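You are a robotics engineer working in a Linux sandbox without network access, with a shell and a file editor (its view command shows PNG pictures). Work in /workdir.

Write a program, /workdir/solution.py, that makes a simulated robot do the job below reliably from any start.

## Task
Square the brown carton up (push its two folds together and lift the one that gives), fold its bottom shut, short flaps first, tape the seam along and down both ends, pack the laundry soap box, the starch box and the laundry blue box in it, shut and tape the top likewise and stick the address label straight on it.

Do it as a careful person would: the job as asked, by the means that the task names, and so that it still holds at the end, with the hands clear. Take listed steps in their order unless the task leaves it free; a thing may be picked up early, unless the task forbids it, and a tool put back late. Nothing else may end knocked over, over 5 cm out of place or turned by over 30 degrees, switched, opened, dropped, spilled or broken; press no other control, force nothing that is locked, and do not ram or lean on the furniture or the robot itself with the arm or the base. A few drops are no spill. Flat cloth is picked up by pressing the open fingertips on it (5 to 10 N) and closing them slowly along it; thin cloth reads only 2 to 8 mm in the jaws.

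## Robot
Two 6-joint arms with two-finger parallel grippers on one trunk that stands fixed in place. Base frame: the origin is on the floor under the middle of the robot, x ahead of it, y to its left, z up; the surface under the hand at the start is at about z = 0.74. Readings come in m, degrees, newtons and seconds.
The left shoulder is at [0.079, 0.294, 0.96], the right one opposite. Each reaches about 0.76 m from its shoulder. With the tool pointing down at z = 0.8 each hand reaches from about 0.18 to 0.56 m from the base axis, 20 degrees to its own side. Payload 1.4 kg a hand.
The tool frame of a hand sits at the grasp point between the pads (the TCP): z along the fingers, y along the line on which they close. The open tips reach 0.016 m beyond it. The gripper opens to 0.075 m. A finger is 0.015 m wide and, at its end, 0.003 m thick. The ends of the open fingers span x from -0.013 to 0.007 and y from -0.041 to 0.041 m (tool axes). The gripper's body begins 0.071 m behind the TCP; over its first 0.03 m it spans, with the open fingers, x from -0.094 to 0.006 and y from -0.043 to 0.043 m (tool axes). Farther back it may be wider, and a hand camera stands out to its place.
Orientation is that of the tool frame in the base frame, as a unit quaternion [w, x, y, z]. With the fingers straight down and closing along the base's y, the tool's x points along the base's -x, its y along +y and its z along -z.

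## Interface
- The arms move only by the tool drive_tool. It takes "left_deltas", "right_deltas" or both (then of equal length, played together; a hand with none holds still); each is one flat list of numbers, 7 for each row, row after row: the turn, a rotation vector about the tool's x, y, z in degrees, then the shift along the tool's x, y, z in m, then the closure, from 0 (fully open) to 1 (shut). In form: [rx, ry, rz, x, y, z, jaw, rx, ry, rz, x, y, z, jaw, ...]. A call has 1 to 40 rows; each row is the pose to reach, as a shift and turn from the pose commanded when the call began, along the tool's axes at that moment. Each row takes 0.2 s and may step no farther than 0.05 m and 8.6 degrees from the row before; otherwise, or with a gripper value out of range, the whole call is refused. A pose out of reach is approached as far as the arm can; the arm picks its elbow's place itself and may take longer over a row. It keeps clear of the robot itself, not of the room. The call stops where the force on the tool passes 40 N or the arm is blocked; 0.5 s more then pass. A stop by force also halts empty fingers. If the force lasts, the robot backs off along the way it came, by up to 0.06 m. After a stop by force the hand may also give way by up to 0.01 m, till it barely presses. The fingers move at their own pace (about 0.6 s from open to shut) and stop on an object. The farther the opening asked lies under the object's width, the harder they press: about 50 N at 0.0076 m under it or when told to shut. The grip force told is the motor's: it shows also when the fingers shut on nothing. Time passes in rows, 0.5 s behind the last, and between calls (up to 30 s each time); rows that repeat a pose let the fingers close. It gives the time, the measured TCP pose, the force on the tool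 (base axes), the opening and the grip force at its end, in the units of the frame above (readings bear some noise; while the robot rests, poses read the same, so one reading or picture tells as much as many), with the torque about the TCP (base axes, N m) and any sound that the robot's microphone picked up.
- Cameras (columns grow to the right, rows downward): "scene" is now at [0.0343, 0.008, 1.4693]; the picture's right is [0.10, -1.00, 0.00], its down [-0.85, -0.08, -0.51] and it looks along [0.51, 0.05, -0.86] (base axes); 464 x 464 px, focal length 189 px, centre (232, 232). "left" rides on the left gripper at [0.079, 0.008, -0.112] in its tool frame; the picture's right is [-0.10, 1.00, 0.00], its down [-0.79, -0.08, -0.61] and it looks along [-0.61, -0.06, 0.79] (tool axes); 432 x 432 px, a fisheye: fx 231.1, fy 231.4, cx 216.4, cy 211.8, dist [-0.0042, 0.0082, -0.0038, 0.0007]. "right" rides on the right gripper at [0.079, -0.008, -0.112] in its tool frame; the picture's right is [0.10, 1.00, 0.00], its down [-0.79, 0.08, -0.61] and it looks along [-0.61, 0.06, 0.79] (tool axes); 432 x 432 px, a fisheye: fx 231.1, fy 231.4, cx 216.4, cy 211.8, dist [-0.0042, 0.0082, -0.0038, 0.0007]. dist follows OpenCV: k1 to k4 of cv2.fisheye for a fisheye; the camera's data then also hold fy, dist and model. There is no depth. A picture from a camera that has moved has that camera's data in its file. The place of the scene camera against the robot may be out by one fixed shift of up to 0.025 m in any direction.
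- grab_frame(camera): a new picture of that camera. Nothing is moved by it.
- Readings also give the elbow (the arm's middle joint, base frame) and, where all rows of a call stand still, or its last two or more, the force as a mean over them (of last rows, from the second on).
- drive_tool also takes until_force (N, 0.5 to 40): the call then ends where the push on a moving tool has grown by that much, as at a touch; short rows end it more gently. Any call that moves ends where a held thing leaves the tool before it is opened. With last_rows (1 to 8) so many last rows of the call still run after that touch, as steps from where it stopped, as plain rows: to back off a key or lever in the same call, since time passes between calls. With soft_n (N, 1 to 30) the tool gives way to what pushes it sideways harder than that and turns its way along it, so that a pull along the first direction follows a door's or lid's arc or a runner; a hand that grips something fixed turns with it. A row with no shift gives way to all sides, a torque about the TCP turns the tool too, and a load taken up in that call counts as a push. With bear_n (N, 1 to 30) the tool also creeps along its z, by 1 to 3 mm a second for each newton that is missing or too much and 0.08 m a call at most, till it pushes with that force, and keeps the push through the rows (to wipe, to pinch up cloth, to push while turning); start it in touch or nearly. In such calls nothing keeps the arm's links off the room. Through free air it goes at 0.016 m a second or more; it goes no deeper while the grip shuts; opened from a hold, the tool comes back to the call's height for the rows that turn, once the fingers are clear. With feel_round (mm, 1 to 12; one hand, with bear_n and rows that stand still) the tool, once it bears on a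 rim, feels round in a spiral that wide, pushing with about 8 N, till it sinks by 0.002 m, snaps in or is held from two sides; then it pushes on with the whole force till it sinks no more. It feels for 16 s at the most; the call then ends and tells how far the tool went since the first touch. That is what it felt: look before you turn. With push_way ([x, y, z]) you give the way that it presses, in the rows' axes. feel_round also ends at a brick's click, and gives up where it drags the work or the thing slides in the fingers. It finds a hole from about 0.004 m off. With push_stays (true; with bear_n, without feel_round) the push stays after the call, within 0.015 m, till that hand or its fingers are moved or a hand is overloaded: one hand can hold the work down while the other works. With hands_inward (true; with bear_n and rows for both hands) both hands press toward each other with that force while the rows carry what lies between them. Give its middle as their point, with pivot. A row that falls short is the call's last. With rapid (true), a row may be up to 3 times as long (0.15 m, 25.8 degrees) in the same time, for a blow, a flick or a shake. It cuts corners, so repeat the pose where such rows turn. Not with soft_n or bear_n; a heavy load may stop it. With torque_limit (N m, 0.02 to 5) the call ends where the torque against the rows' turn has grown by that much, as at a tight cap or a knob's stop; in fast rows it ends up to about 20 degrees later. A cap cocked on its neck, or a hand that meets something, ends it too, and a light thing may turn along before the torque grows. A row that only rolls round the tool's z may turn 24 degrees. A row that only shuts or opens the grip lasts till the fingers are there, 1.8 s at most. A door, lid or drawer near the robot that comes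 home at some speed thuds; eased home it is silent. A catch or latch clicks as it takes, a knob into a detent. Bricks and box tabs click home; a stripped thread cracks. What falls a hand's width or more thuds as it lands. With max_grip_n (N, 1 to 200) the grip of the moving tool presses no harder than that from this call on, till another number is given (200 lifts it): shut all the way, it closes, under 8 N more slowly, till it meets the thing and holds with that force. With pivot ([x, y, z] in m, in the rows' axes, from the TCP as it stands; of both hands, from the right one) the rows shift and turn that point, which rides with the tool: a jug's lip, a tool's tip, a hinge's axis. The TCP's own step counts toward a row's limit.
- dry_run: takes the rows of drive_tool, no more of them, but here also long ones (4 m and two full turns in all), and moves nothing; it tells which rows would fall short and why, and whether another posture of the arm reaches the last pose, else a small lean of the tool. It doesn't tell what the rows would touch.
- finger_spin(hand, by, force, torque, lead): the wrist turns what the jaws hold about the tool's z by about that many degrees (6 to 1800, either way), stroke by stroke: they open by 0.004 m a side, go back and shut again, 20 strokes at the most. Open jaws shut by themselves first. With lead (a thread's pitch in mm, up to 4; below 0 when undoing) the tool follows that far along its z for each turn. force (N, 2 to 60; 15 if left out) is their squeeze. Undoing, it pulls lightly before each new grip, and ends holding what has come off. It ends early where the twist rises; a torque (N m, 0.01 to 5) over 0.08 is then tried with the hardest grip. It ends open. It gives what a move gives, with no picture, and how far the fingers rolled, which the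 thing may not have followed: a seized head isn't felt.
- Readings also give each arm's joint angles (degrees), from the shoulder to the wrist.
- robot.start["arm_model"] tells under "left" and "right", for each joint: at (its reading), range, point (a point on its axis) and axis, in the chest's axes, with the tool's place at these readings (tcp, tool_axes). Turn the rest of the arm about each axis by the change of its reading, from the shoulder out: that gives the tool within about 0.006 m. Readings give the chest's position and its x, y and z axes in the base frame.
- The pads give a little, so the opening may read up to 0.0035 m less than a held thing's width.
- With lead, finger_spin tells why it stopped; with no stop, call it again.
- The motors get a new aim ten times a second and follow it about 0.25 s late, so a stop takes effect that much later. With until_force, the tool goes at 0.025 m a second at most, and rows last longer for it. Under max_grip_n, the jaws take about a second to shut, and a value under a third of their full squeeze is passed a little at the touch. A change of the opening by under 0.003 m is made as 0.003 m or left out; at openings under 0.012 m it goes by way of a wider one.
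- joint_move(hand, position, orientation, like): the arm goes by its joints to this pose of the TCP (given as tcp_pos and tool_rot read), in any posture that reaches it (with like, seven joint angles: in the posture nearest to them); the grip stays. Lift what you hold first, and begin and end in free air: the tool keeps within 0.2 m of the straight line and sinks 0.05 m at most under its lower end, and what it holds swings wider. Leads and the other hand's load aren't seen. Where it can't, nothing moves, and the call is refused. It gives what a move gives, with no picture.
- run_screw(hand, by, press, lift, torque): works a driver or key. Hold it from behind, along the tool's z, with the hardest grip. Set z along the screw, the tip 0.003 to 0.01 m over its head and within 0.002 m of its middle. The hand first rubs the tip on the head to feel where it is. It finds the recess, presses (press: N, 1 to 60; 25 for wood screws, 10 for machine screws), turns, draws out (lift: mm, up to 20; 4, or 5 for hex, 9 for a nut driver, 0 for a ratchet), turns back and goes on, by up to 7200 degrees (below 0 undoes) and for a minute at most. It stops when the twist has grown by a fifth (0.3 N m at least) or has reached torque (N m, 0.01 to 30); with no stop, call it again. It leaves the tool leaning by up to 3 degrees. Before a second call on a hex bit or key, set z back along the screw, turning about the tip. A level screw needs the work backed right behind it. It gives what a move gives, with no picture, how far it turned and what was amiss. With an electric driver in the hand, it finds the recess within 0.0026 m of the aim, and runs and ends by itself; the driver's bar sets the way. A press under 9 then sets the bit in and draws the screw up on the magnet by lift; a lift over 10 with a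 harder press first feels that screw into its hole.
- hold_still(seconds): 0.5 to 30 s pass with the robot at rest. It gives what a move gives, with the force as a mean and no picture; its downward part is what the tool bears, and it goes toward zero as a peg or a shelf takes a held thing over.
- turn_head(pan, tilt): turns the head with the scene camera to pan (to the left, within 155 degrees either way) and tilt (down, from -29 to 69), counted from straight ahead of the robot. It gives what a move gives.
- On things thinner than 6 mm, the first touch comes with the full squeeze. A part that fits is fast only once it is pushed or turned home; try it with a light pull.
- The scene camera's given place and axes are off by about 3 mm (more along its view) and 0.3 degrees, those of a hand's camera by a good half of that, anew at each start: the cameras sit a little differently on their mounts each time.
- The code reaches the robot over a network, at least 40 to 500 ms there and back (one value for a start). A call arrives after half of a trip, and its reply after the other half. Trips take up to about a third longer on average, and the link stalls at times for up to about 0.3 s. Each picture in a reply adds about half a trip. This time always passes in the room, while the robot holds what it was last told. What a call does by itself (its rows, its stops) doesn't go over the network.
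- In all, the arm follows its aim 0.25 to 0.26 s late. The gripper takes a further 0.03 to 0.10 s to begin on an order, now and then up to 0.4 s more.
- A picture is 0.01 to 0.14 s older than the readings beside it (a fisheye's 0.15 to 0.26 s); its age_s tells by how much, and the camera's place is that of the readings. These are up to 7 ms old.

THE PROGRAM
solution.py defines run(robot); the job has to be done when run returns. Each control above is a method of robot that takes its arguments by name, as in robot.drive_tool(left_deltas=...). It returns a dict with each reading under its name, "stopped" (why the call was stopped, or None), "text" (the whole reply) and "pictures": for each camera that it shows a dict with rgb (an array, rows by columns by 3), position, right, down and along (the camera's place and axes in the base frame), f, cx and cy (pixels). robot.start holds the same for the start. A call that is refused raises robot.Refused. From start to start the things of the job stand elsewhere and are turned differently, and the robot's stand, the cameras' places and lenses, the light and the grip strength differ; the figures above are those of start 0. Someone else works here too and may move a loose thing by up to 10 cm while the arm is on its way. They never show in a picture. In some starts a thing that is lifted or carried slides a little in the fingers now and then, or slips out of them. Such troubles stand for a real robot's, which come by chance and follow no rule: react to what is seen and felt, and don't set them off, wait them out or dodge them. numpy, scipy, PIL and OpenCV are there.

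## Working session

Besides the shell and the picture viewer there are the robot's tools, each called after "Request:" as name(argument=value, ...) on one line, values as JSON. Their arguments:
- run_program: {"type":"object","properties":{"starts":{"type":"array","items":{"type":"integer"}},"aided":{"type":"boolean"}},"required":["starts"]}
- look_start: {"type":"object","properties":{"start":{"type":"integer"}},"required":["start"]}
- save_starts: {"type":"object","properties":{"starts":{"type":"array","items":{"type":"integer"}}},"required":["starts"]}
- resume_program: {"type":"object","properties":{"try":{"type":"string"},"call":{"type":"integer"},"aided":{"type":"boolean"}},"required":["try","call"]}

Start 0 reads:
time_s: 0.0
left_tcp_pos: [0.3468, 0.1898, 0.9557]
left_tool_rot: [0.003, 0.002, 1.0, -0.003]
left_force: [0.0, 0.1, -0.3]
left_wrist_torque: [0.04, 0.0, -0.01]
left_opening: 0.0749
left_grip_force: 0.1
left_joint angles: [18.3, 16.6, 0.0, 91.0, 72.0, 89.8, 18.1]
left_elbow: [0.151, 0.2701, 1.2129]
right_tcp_pos: [0.2666, -0.0619, 0.9768]
right_tool_rot: [0.002, -0.003, 1.0, 0.0]
right_force: [-0.9, 0.5, -0.2]
right_wrist_torque: [-0.01, -0.02, 0.01]
right_opening: 0.0749
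right_grip_force: 0.1
right_joint angles: [43.7, 16.1, 0.0, 86.9, 76.9, 90.2, 43.3]
right_elbow: [0.1268, -0.2359, 1.2139]
chest position: [-0.0001, -0.0, 0.9601]
chest axes: [[1.0, 0.0, 0.0], [0.0, 1.0, 0.0], [0.0, 0.0, 1.0]]
head pan, tilt: [5.6, 59.0]
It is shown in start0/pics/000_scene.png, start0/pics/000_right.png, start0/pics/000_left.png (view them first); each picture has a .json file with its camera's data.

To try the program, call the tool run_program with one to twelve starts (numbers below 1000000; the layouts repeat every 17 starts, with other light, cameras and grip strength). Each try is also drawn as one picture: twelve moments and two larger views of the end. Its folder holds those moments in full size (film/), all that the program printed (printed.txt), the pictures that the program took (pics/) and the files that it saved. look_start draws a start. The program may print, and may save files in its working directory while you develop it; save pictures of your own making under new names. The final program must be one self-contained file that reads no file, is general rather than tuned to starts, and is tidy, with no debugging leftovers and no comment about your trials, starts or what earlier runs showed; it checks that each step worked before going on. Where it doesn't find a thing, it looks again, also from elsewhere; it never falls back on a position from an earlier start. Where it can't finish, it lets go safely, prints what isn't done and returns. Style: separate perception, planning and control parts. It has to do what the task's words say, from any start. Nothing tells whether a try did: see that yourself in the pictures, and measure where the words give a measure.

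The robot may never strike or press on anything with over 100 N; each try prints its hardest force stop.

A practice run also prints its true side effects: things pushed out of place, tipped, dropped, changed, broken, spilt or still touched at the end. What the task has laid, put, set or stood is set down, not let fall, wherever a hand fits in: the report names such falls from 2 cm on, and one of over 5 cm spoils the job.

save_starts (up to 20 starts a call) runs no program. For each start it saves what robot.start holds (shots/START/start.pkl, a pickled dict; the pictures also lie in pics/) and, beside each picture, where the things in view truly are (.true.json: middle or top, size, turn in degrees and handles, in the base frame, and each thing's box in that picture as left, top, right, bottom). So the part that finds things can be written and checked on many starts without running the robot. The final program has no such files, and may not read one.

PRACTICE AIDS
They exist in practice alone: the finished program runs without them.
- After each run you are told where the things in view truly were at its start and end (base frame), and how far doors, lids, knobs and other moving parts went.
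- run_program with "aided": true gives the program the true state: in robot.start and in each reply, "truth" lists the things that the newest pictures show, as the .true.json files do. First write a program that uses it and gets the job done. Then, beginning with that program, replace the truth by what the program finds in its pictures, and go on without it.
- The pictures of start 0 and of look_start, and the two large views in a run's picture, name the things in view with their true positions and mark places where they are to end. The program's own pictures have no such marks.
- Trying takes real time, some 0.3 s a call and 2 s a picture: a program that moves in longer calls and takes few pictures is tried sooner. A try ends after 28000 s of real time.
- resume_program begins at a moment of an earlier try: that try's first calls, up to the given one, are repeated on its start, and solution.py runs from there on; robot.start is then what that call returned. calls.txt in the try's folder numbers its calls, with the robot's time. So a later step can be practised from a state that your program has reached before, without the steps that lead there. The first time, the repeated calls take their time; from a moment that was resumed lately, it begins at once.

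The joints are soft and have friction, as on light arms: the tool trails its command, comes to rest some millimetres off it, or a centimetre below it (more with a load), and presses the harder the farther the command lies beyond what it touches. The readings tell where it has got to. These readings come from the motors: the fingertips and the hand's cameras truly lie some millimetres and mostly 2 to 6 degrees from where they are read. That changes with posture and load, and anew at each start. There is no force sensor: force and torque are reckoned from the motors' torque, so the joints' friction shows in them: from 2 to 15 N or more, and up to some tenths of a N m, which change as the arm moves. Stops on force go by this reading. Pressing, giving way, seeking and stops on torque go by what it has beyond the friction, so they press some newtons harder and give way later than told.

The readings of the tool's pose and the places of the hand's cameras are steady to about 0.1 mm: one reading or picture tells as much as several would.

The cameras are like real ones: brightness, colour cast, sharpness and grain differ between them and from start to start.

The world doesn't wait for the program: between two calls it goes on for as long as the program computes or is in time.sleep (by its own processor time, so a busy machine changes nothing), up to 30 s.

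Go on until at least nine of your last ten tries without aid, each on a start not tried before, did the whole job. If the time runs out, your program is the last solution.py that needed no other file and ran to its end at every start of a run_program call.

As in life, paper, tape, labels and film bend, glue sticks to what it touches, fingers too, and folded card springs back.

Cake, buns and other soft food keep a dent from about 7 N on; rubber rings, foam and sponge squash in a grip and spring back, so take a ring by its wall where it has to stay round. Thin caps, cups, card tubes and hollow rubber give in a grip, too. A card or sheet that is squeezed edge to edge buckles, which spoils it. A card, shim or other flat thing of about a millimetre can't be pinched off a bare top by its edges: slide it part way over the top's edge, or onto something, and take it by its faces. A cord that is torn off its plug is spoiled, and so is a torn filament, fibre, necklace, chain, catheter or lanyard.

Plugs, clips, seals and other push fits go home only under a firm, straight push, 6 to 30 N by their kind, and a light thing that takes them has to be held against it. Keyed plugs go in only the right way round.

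```bash
cd /workdir; ls -laR . | head -50; nproc; free -g; python3 -c "import sys; print(sys.version)"; pip list 2>/dev/null | head -50
```

```text
.:
total 16
drwxr-xr-x  4 agent agent 4096 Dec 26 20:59 .
drwxr-xr-x 22 root  root  4096 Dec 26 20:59 ..
drwxr-xr-x  2 agent agent 4096 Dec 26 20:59 pics
drwxr-xr-x  3 agent agent 4096 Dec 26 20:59 start0

./pics:
total 8
drwxr-xr-x 2 agent agent 4096 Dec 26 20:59 .
drwxr-xr-x 4 agent agent 4096 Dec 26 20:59 ..

./start0:
total 12
drwxr-xr-x 3 agent agent 4096 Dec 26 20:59 .
drwxr-xr-x 4 agent agent 4096 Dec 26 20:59 ..
drwxr-xr-x 2 agent agent 4096 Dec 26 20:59 pics

./start0/pics:
total 868
drwxr-xr-x 2 agent agent   4096 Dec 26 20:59 .
drwxr-xr-x 3 agent agent   4096 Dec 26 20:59 ..
-rw-r--r-- 1 agent agent    277 Jan  1  1970 000_left.json
-rw-r--r-- 1 agent agent 285408 Jan  1  1970 000_left.png
-rw-r--r-- 1 agent agent    274 Jan  1  1970 000_right.json
-rw-r--r-- 1 agent agent 263329 Jan  1  1970 000_right.png
-rw-r--r-- 1 agent agent    197 Jan  1  1970 000_scene.json
-rw-r--r-- 1 agent agent 313353 Jan  1  1970 000_scene.png
2
               total        used        free      shared  buff/cache   available
Mem:               3           0           3           0           0           3
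Swap:              0           0           0
3.13.15 (main, Aug  5 2026, 12:25:43) [GCC 15.3.0]
```

View /workdir/start0/pics/000_scene.png

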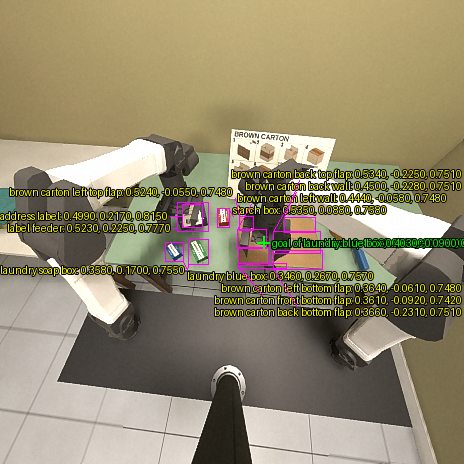

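View /workdir/start0/pics/000_left.png

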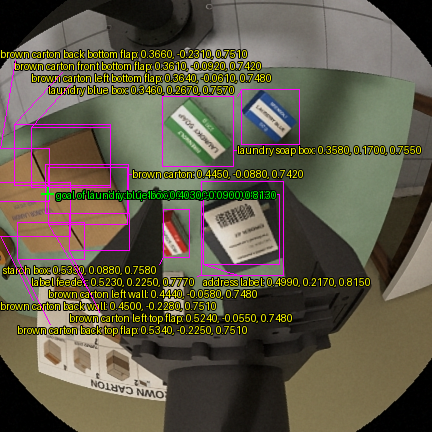

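View /workdir/start0/pics/000_right.png

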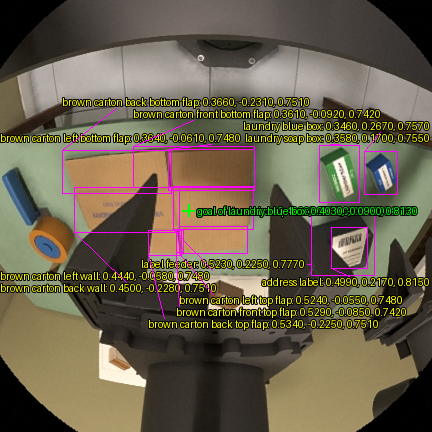

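Request:
save_starts(starts=[0,1,2,3,4,5,6,7,8,9,10,11,12,13,14,15,16])

```text
shots/0: start.pkl, pics/000_scene.true.json, pics/000_right.true.json, pics/000_left.true.json
shots/1: start.pkl, pics/000_scene.true.json, pics/000_right.true.json, pics/000_left.true.json
shots/2: start.pkl, pics/000_scene.true.json, pics/000_right.true.json, pics/000_left.true.json
shots/3: start.pkl, pics/000_scene.true.json, pics/000_right.true.json, pics/000_left.true.json
shots/4: start.pkl, pics/000_scene.true.json, pics/000_right.true.json, pics/000_left.true.json
shots/5: start.pkl, pics/000_scene.true.json, pics/000_right.true.json, pics/000_left.true.json
shots/6: start.pkl, pics/000_scene.true.json, pics/000_right.true.json, pics/000_left.true.json
shots/7: start.pkl, pics/000_scene.true.json, pics/000_right.true.json, pics/000_left.true.json
shots/8: start.pkl, pics/000_scene.true.json, pics/000_right.true.json, pics/000_left.true.json
shots/9: start.pkl, pics/000_scene.true.json, pics/000_right.true.json, pics/000_left.true.json
shots/10: start.pkl, pics/000_scene.true.json, pics/000_right.true.json, pics/000_left.true.json
shots/11: start.pkl, pics/000_scene.true.json, pics/000_right.true.json, pics/000_left.true.json
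shots/12: start.pkl, pics/000_scene.true.json, pics/000_right.true.json, pics/000_left.true.json
shots/13: start.pkl, pics/000_scene.true.json, pics/000_right.true.json, pics/000_left.true.json
shots/14: start.pkl, pics/000_scene.true.json, pics/000_right.true.json, pics/000_left.true.json
shots/15: start.pkl, pics/000_scene.true.json, pics/000_right.true.json, pics/000_left.true.json
shots/16: start.pkl, pics/000_scene.true.json, pics/000_right.true.json, pics/000_left.true.json
```

```bash
cd /workdir; cat start0/pics/*.json; python3 -c "
import numpy, scipy, cv2, PIL
print(numpy.__version__, scipy.__version__, cv2.__version__, PIL.__version__)
try:
    import matplotlib; print('mpl', matplotlib.__version__)
except Exception as e: print(e)
"
```

```text
{"position": [0.2678, 0.1988, 1.0677], "right": [0.1008, 0.9949, -0.0058], "down": [0.7835, -0.0758, 0.6167], "along": [0.6131, -0.0667, -0.7871], "f": 231.1, "cx": 216.4, "cy": 211.8, "fy": 231.4, "dist": [-0.0042, 0.0082, -0.0038, 0.0007], "model": "fisheye", "age_s": 0.216}{"position": [0.1878, -0.0696, 1.0889], "right": [-0.1036, 0.9947, -0.001], "down": [0.784, 0.0823, 0.6153], "along": [0.6121, 0.063, -0.7883], "f": 231.1, "cx": 216.4, "cy": 211.8, "fy": 231.4, "dist": [-0.0042, 0.0082, -0.0038, 0.0007], "model": "fisheye", "age_s": 0.223}{"position": [0.0343, 0.008, 1.4693], "right": [0.0984, -0.9951, 0.0], "down": [-0.8531, -0.0844, -0.5149], "along": [0.5124, 0.0507, -0.8573], "f": 189.0, "cx": 232.0, "cy": 232.0, "age_s": 0.108}2.3.5 1.16.1 4.12.0 12.3.0
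No module named 'matplotlib'
```

```bash
cd /workdir; ls shots/0 shots/0/pics; python3 -c "
import json
for c in ['scene','right','left']:
    d=json.load(open('shots/0/pics/000_%s.true.json'%c))
    print(c)
    if isinstance(d,list):
        for t in d: print('  ',t)
    else: print(json.dumps(d)[:6000])
import pickle
s=pickle.load(open('shots/0/start.pkl','rb'))
for k,v in s.items():
    if k=='pictures':
        for c in v: print(c,{a:(b if a!='rgb' else b.shape) for a,b in v[c].items()})
    else: print(k,v)
"
```

```text
shots/0:
pics
start.pkl

shots/0/pics:
000_left.json
000_left.png
000_left.true.json
000_right.json
000_right.png
000_right.true.json
000_scene.json
000_scene.png
000_scene.true.json
scene
{"time_s": 0.0, "things": [{"name": "brown carton", "centre": [0.445, -0.088, 0.742], "size": [0.2, 0.096, 0.004], "yaw": -88.0, "tilt": 0, "foot_top_z": [0.74, 0.743]}, {"name": "laundry soap box", "centre": [0.358, 0.17, 0.755], "size": [0.085, 0.048, 0.03], "yaw": -145.0, "tilt": 0, "foot_top_z": [0.74, 0.77], "box": [188, 239, 208, 264]}, {"name": "brown carton inside", "top": [0.403, -0.09, 0.813], "size": [0.188, 0.128], "yaw": -88.0}, {"name": "starch box", "centre": [0.535, 0.088, 0.758], "size": [0.075, 0.046, 0.036], "yaw": -168.0, "tilt": 0, "foot_top_z": [0.74, 0.776], "box": [217, 208, 229, 227]}, {"name": "laundry blue box", "centre": [0.346, 0.267, 0.757], "size": [0.06, 0.042, 0.034], "yaw": 44.0, "tilt": 0, "foot_top_z": [0.74, 0.774], "box": [165, 242, 183, 261]}, {"name": "address label", "centre": [0.499, 0.217, 0.815], "size": [0.076, 0.114, 0.0], "yaw": -71.0, "tilt": 0, "foot_top_z": [0.814, 0.816], "box": [182, 204, 202, 227]}, {"name": "brown carton left bottom flap", "centre": [0.364, -0.061, 0.748], "handles": [[0.337, -0.085, 0.749]],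 "moves": "turns", "axis": [0.04, -1.0, 0.03], "pivot": [0.4, -0.06, 0.748], "now": 0.0, "shut_open": [90.0, 0.0], "box": [238, 247, 268, 265]}, {"name": "label feeder", "centre": [0.523, 0.225, 0.777], "size": [0.12, 0.118, 0.075], "yaw": -71.0, "tilt": 0, "foot_top_z": [0.74, 0.815], "box": [177, 202, 208, 231]}, {"name": "brown carton front bottom flap", "centre": [0.361, -0.092, 0.742], "handles": [[0.333, -0.06, 0.742]], "moves": "turns", "axis": [-0.04, 1.0, 0.0], "pivot": [0.397, -0.09, 0.742], "now": 0.0, "shut_open": [90.0, 0.0], "box": [238, 263, 286, 268]}, {"name": "brown carton left wall", "centre": [0.444, -0.058, 0.748], "moves": "turns", "axis": [-1.0, -0.04, 0.0], "pivot": [0.446, -0.128, 0.749], "now": 2.0, "shut_open": [90.0, 0.0], "box": [237, 229, 266, 248]}, {"name": "brown carton back bottom flap", "centre": [0.366, -0.231, 0.751], "handles": [[0.34, -0.265, 0.751]], "moves": "turns", "axis": [0.04, -1.0, 0.0], "pivot": [0.402, -0.23, 0.751], "now": 0.0, "shut_open": [90.0, 0.0], "box": [273, 250, 322, 269]}, {"name": "brown carton back wall", "centre": [0.45, -0.228, 0.751], "moves": "turns", "axis": [-1.0, -0.04, 0.0], "pivot": [0.454, -0.328, 0.749], "now": 178.0, "shut_open": [90.0, 0.0], "box": [273, 231, 320, 253]}, {"name": "brown carton left top flap", "centre": [0.524, -0.055, 0.748], "handles": [[0.551, -0.054, 0.748]], "moves": "turns", "axis": [-0.04, 1.0, -0.03], "pivot": [0.488, -0.057, 0.748], "now": 0.0, "shut_open": [90.0, 0.0], "box": [239, 216, 253, 230]}, {"name": "brown carton front top flap", "centre": [0.529, -0.085, 0.742], "handles": [[0.556, -0.084, 0.742]], "moves": "turns", "axis": [0.04, -1.0, 0.0], "pivot": [0.493, -0.087, 0.742], "now": 0.0, "shut_open": [90.0, 0.0]}, {"name": "brown carton back top flap", "centre": [0.534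, -0.225, 0.751], "handles": [[0.561, -0.224, 0.751]], "moves": "turns", "axis": [-0.04, 1.0, 0.0], "pivot": [0.498, -0.227, 0.751], "now": 0.0, "shut_open": [90.0, 0.0], "box": [284, 217, 315, 232]}]}
right
{"time_s": 0.0, "things": [{"name": "brown carton", "centre": [0.445, -0.088, 0.742], "size": [0.2, 0.096, 0.004], "yaw": -88.0, "tilt": 0, "foot_top_z": [0.74, 0.743]}, {"name": "laundry soap box", "centre": [0.358, 0.17, 0.755], "size": [0.085, 0.048, 0.03], "yaw": -145.0, "tilt": 0, "foot_top_z": [0.74, 0.77], "box": [319, 145, 359, 202]}, {"name": "brown carton inside", "top": [0.403, -0.09, 0.813], "size": [0.188, 0.128], "yaw": -88.0}, {"name": "starch box", "centre": [0.535, 0.088, 0.758], "size": [0.075, 0.046, 0.036], "yaw": -168.0, "tilt": 0, "foot_top_z": [0.74, 0.776]}, {"name": "laundry blue box", "centre": [0.346, 0.267, 0.757], "size": [0.06, 0.042, 0.034], "yaw": 44.0, "tilt": 0, "foot_top_z": [0.74, 0.774], "box": [364, 151, 397, 194]}, {"name": "address label", "centre": [0.499, 0.217, 0.815], "size": [0.076, 0.114, 0.0], "yaw": -71.0, "tilt": 0, "foot_top_z": [0.814, 0.816], "box": [331, 227, 367, 268]}, {"name": "brown carton left bottom flap", "centre": [0.364, -0.061, 0.748], "handles": [[0.337, -0.085, 0.749]], "moves": "turns", "axis": [0.04, -1.0, 0.03], "pivot": [0.4, -0.06, 0.748], "now": 0.0, "shut_open": [90.0, 0.0], "box": [168, 149, 254, 190]}, {"name": "label feeder", "centre": [0.523, 0.225, 0.777], "size": [0.12, 0.118, 0.075], "yaw": -71.0, "tilt": 0, "foot_top_z": [0.74, 0.815], "box": [311, 213, 374, 275]}, {"name": "brown carton front bottom flap", "centre": [0.361, -0.092, 0.742], "handles": [[0.333, -0.06, 0.742]], "moves": "turns", "axis": [-0.04, 1.0, 0.0], "pivot": [0.397, -0.09, 0.742], "now": 0.0, "shut_open": [90.0, 0.0],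 "box": [133, 146, 254, 187]}, {"name": "brown carton left wall", "centre": [0.444, -0.058, 0.748], "moves": "turns", "axis": [-1.0, -0.04, 0.0], "pivot": [0.446, -0.128, 0.749], "now": 2.0, "shut_open": [90.0, 0.0], "box": [173, 186, 253, 229]}, {"name": "brown carton back bottom flap", "centre": [0.366, -0.231, 0.751], "handles": [[0.34, -0.265, 0.751]], "moves": "turns", "axis": [0.04, -1.0, 0.0], "pivot": [0.402, -0.23, 0.751], "now": 0.0, "shut_open": [90.0, 0.0], "box": [62, 150, 171, 193]}, {"name": "brown carton back wall", "centre": [0.45, -0.228, 0.751], "moves": "turns", "axis": [-1.0, -0.04, 0.0], "pivot": [0.454, -0.328, 0.749], "now": 178.0, "shut_open": [90.0, 0.0], "box": [74, 187, 179, 232]}, {"name": "brown carton left top flap", "centre": [0.524, -0.055, 0.748], "handles": [[0.551, -0.054, 0.748]], "moves": "turns", "axis": [-0.04, 1.0, -0.03], "pivot": [0.488, -0.057, 0.748], "now": 0.0, "shut_open": [90.0, 0.0], "box": [179, 226, 247, 253]}, {"name": "brown carton front top flap", "centre": [0.529, -0.085, 0.742], "handles": [[0.556, -0.084, 0.742]], "moves": "turns", "axis": [0.04, -1.0, 0.0], "pivot": [0.493, -0.087, 0.742], "now": 0.0, "shut_open": [90.0, 0.0], "box": [176, 230, 183, 252]}, {"name": "brown carton back top flap", "centre": [0.534, -0.225, 0.751], "handles": [[0.561, -0.224, 0.751]], "moves": "turns", "axis": [-0.04, 1.0, 0.0], "pivot": [0.498, -0.227, 0.751], "now": 0.0, "shut_open": [90.0, 0.0], "box": [148, 230, 181, 255]}]}
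left
{"time_s": 0.0, "things": [{"name": "brown carton", "centre": [0.445, -0.088, 0.742], "size": [0.2, 0.096, 0.004], "yaw": -88.0, "tilt": 0, "foot_top_z": [0.74, 0.743], "box": [45, 164, 128, 213]}, {"name": "laundry soap box", "centre": [0.358, 0.17, 0.755], "size": [0.085, 0.048, 0.03], "yaw": -145.0, "tilt": 0, "foot_top_z": [0.74, 0.77], "box": [162, 96, 233, 166]}, {"name": "brown carton inside", "top": [0.403, -0.09, 0.813], "size": [0.188, 0.128], "yaw": -88.0}, {"name": "starch box", "centre": [0.535, 0.088, 0.758], "size": [0.075, 0.046, 0.036], "yaw": -168.0, "tilt": 0, "foot_top_z": [0.74, 0.776], "box": [163, 209, 189, 257]}, {"name": "laundry blue box", "centre": [0.346, 0.267, 0.757], "size": [0.06, 0.042, 0.034], "yaw": 44.0, "tilt": 0, "foot_top_z": [0.74, 0.774], "box": [241, 89, 299, 144]}, {"name": "address label", "centre": [0.499, 0.217, 0.815], "size": [0.076, 0.114, 0.0], "yaw": -71.0, "tilt": 0, "foot_top_z": [0.814, 0.816], "box": [203, 194, 279, 264]}, {"name": "brown carton left bottom flap", "centre": [0.364, -0.061, 0.748], "handles": [[0.337, -0.085, 0.749]], "moves": "turns", "axis": [0.04, -1.0, 0.03], "pivot": [0.4, -0.06, 0.748], "now": 0.0, "shut_open": [90.0, 0.0], "box": [31, 127, 110, 187]}, {"name": "label feeder", "centre": [0.523, 0.225, 0.777], "size": [0.12, 0.118, 0.075], "yaw": -71.0, "tilt": 0, "foot_top_z": [0.74, 0.815], "box": [201, 181, 283, 275]}, {"name": "brown carton front bottom flap", "centre": [0.361, -0.092, 0.742], "handles": [[0.333, -0.06, 0.742]], "moves": "turns", "axis": [-0.04, 1.0, 0.0], "pivot": [0.397, -0.09, 0.742], "now": 0.0, "shut_open": [90.0, 0.0], "box": [14, 124, 110, 185]}, {"name": "brown carton left wall", "centre": [0.444, -0.058, 0.748], "moves": "turns", "axis": [-1.0, -0.04, 0.0], "pivot":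 [0.446, -0.128, 0.749], "now": 2.0, "shut_open": [90.0, 0.0], "box": [48, 167, 127, 224]}, {"name": "brown carton back bottom flap", "centre": [0.366, -0.231, 0.751], "handles": [[0.34, -0.265, 0.751]], "moves": "turns", "axis": [0.04, -1.0, 0.0], "pivot": [0.402, -0.23, 0.751], "now": 0.0, "shut_open": [90.0, 0.0], "box": [-19, 148, 49, 201]}, {"name": "brown carton back wall", "centre": [0.45, -0.228, 0.751], "moves": "turns", "axis": [-1.0, -0.04, 0.0], "pivot": [0.454, -0.328, 0.749], "now": 178.0, "shut_open": [90.0, 0.0], "box": [-4, 182, 70, 236]}, {"name": "brown carton left top flap", "centre": [0.524, -0.055, 0.748], "handles": [[0.551, -0.054, 0.748]], "moves": "turns", "axis": [-0.04, 1.0, -0.03], "pivot": [0.488, -0.057, 0.748], "now": 0.0, "shut_open": [90.0, 0.0], "box": [69, 213, 129, 250]}, {"name": "brown carton front top flap", "centre": [0.529, -0.085, 0.742], "handles": [[0.556, -0.084, 0.742]], "moves": "turns", "axis": [0.04, -1.0, 0.0], "pivot": [0.493, -0.087, 0.742], "now": 0.0, "shut_open": [90.0, 0.0]}, {"name": "brown carton back top flap", "centre": [0.534, -0.225, 0.751], "handles": [[0.561, -0.224, 0.751]], "moves": "turns", "axis": [-0.04, 1.0, 0.0], "pivot": [0.498, -0.227, 0.751], "now": 0.0, "shut_open": [90.0, 0.0], "box": [17, 222, 84, 259]}]}
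stopped None
text time_s: 0.0
left_tcp_pos: [0.3468, 0.1898, 0.9557]
left_tool_rot: [0.003, 0.002, 1.0, -0.003]
left_force: [0.0, 0.1, -0.3]
left_wrist_torque: [0.04, 0.0, -0.01]
left_opening: 0.0749
left_grip_force: 0.1
left_joint angles: [18.3, 16.6, 0.0, 91.0, 72.0, 89.8, 18.1]
left_elbow: [0.151, 0.2701, 1.2129]
right_tcp_pos: [0.2666, -0.0619, 0.9768]
right_tool_rot: [0.002, -0.003, 1.0, 0.0]
right_force: [-0.9, 0.5, -0.2]
right_wrist_torque: [-0.01, -0.02, 0.01]
right_opening: 0.0749
right_grip_force: 0.1
right_joint angles: [43.7, 16.1, 0.0, 86.9, 76.9, 90.2, 43.3]
right_elbow: [0.1268, -0.2359, 1.2139]
chest position: [-0.0001, -0.0, 0.9601]
chest axes: [[1.0, 0.0, 0.0], [0.0, 1.0, 0.0], [0.0, 0.0, 1.0]]
head pan, tilt: [5.6, 59.0]
time_s 0.0
left_tcp_pos [0.3468, 0.1898, 0.9557]
left_tool_rot [0.003, 0.002, 1.0, -0.003]
left_force [0.0, 0.1, -0.3]
left_wrist_torque [0.04, 0.0, -0.01]
left_opening 0.0749
left_grip_force 0.1
left_joint angles [18.3, 16.6, 0.0, 91.0, 72.0, 89.8, 18.1]
left_elbow [0.151, 0.2701, 1.2129]
right_tcp_pos [0.2666, -0.0619, 0.9768]
right_tool_rot [0.002, -0.003, 1.0, 0.0]
right_force [-0.9, 0.5, -0.2]
right_wrist_torque [-0.01, -0.02, 0.01]
right_opening 0.0749
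right_grip_force 0.1
right_joint angles [43.7, 16.1, 0.0, 86.9, 76.9, 90.2, 43.3]
right_elbow [0.1268, -0.2359, 1.2139]
chest position [-0.0001, -0.0, 0.9601]
chest axes [[1.0, 0.0, 0.0], [0.0, 1.0, 0.0], [0.0, 0.0, 1.0]]
head pan, tilt [5.6, 59.0]
scene {'position': array([0.0343, 0.008 , 1.4693]), 'right': array([ 0.0984, -0.9951,  0.    ]), 'down': array([-0.8531, -0.0844, -0.5149]), 'along': array([ 0.5124,  0.0507, -0.8573]), 'f': 189.0, 'cx': 232.0, 'cy': 232.0, 'age_s': 0.108, 'rgb': (464, 464, 3)}
right {'position': array([ 0.1878, -0.0696,  1.0889]), 'right': array([-0.1036,  0.9947, -0.001 ]), 'down': array([0.784 , 0.0823, 0.6153]), 'along': array([ 0.6121,  0.063 , -0.7883]), 'f': 231.1, 'cx': 216.4, 'cy': 211.8, 'fy': 231.4, 'dist': array([-0.0042,  0.0082, -0.0038,  0.0007]), 'model': 'fisheye', 'age_s': 0.223, 'rgb': (432, 432, 3)}
left {'position': array([0.2678, 0.1988, 1.0677]), 'right': array([ 0.1008,  0.9949, -0.0058]), 'down': array([ 0.7835, -0.0758,  0.6167]), 'along': array([ 0.6131, -0.0667, -0.7871]), 'f': 231.1, 'cx': 216.4, 'cy': 211.8, 'fy': 231.4, 'dist': array([-0.0042,  0.0082, -0.0038,  0.0007]), 'model': 'fisheye', 'age_s': 0.216, 'rgb': (432, 432, 3)}
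arm_model {'left': {'at': [18.35, 16.62, 0.0, 90.95, 72.03, 89.76, 18.12], 'range': [[-148.0, 173.0], [-88.0, 118.0], [0.0, 0.0], [2.0, 175.0], [-88.0, 88.0], [2.0, 178.0], [-118.0, 118.0]], 'point': [[0.06, 0.3, -0.0409], [0.079, 0.2937, 0.0], [0.079, 0.2937, 0.0], [0.1506, 0.2699, 0.253], [0.3895, 0.1907, 0.2362], [0.4275, 0.1781, 0.1625], [0.3902, 0.1903, 0.1269]], 'axis': [[0.0, 0.0, -1.0], [0.3148, 0.9492, 0.0], [0.0, 0.0, 0.0], [0.3148, 0.9492, 0.0], [0.3148, 0.9492, 0.0], [0.9491, -0.3148, 0.0069], [-0.0053, 0.0061, 1.0]], 'slides': [False, False, False, False, False, False, False], 'tcp': [0.3469, 0.1897, -0.0043], 'tool_axes': [[-1.0, 0.004, -0.0053], [0.004, 1.0, -0.0061], [0.0053, -0.0061, -1.0]]}, 'right': {'at': [43.67, 16.07, 0.0, 86.86, 76.9, 90.17, 43.35], 'range': [[-148.0, 173.0], [-88.0, 118.0], [0.0, 0.0], [2.0, 175.0], [-88.0, 88.0], [2.0, 178.0], [-118.0, 118.0]], 'point': [[0.06, -0.3, -0.0409], [0.0744, -0.2862, 0.0], [0.0744, -0.2862, 0.0], [0.1273, -0.2357, 0.2537], [0.3097, -0.0616, 0.2573], [0.3385, -0.0341, 0.1834], [0.3101, -0.0614, 0.148]], 'axis': [[0.0, 0.0, 1.0], [-0.6905, 0.7233, 0.0], [0.0, 0.0, 0.0], [-0.6905, 0.7233, 0.0], [-0.6905, 0.7233, 0.0], [-0.7233, -0.6905, -0.0029], [0.0042, -0.0002, -1.0]], 'slides': [False, False, False, False, False, False, False], 'tcp': [0.2666, -0.0617, 0.0168], 'tool_axes': [[-1.0, -0.0057, -0.0042], [-0.0057, 1.0, -0.0002], [0.0042, -0.0002, -1.0]]}}
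```

```bash
cd /workdir; mkdir -p v; cat > up.py <<'E'
import sys,cv2
# up.py in out scale [x0 y0 x1 y1]
im=cv2.imread(sys.argv[1]); s=float(sys.argv[3])
if len(sys.argv)>4:
    x0,y0,x1,y1=map(int,sys.argv[4:8]); im=im[y0:y1,x0:x1]
cv2.imwrite(sys.argv[2],cv2.resize(im,None,fx=s,fy=s,interpolation=cv2.INTER_CUBIC))
E
python3 up.py shots/0/pics/000_scene.png v/a.png 4 120 110 400 320; python3 up.py shots/0/pics/000_right.png v/b.png 2.5;  python3 up.py shots/0/pics/000_left.png v/c.png 2.5
```

```text
(no output)
```

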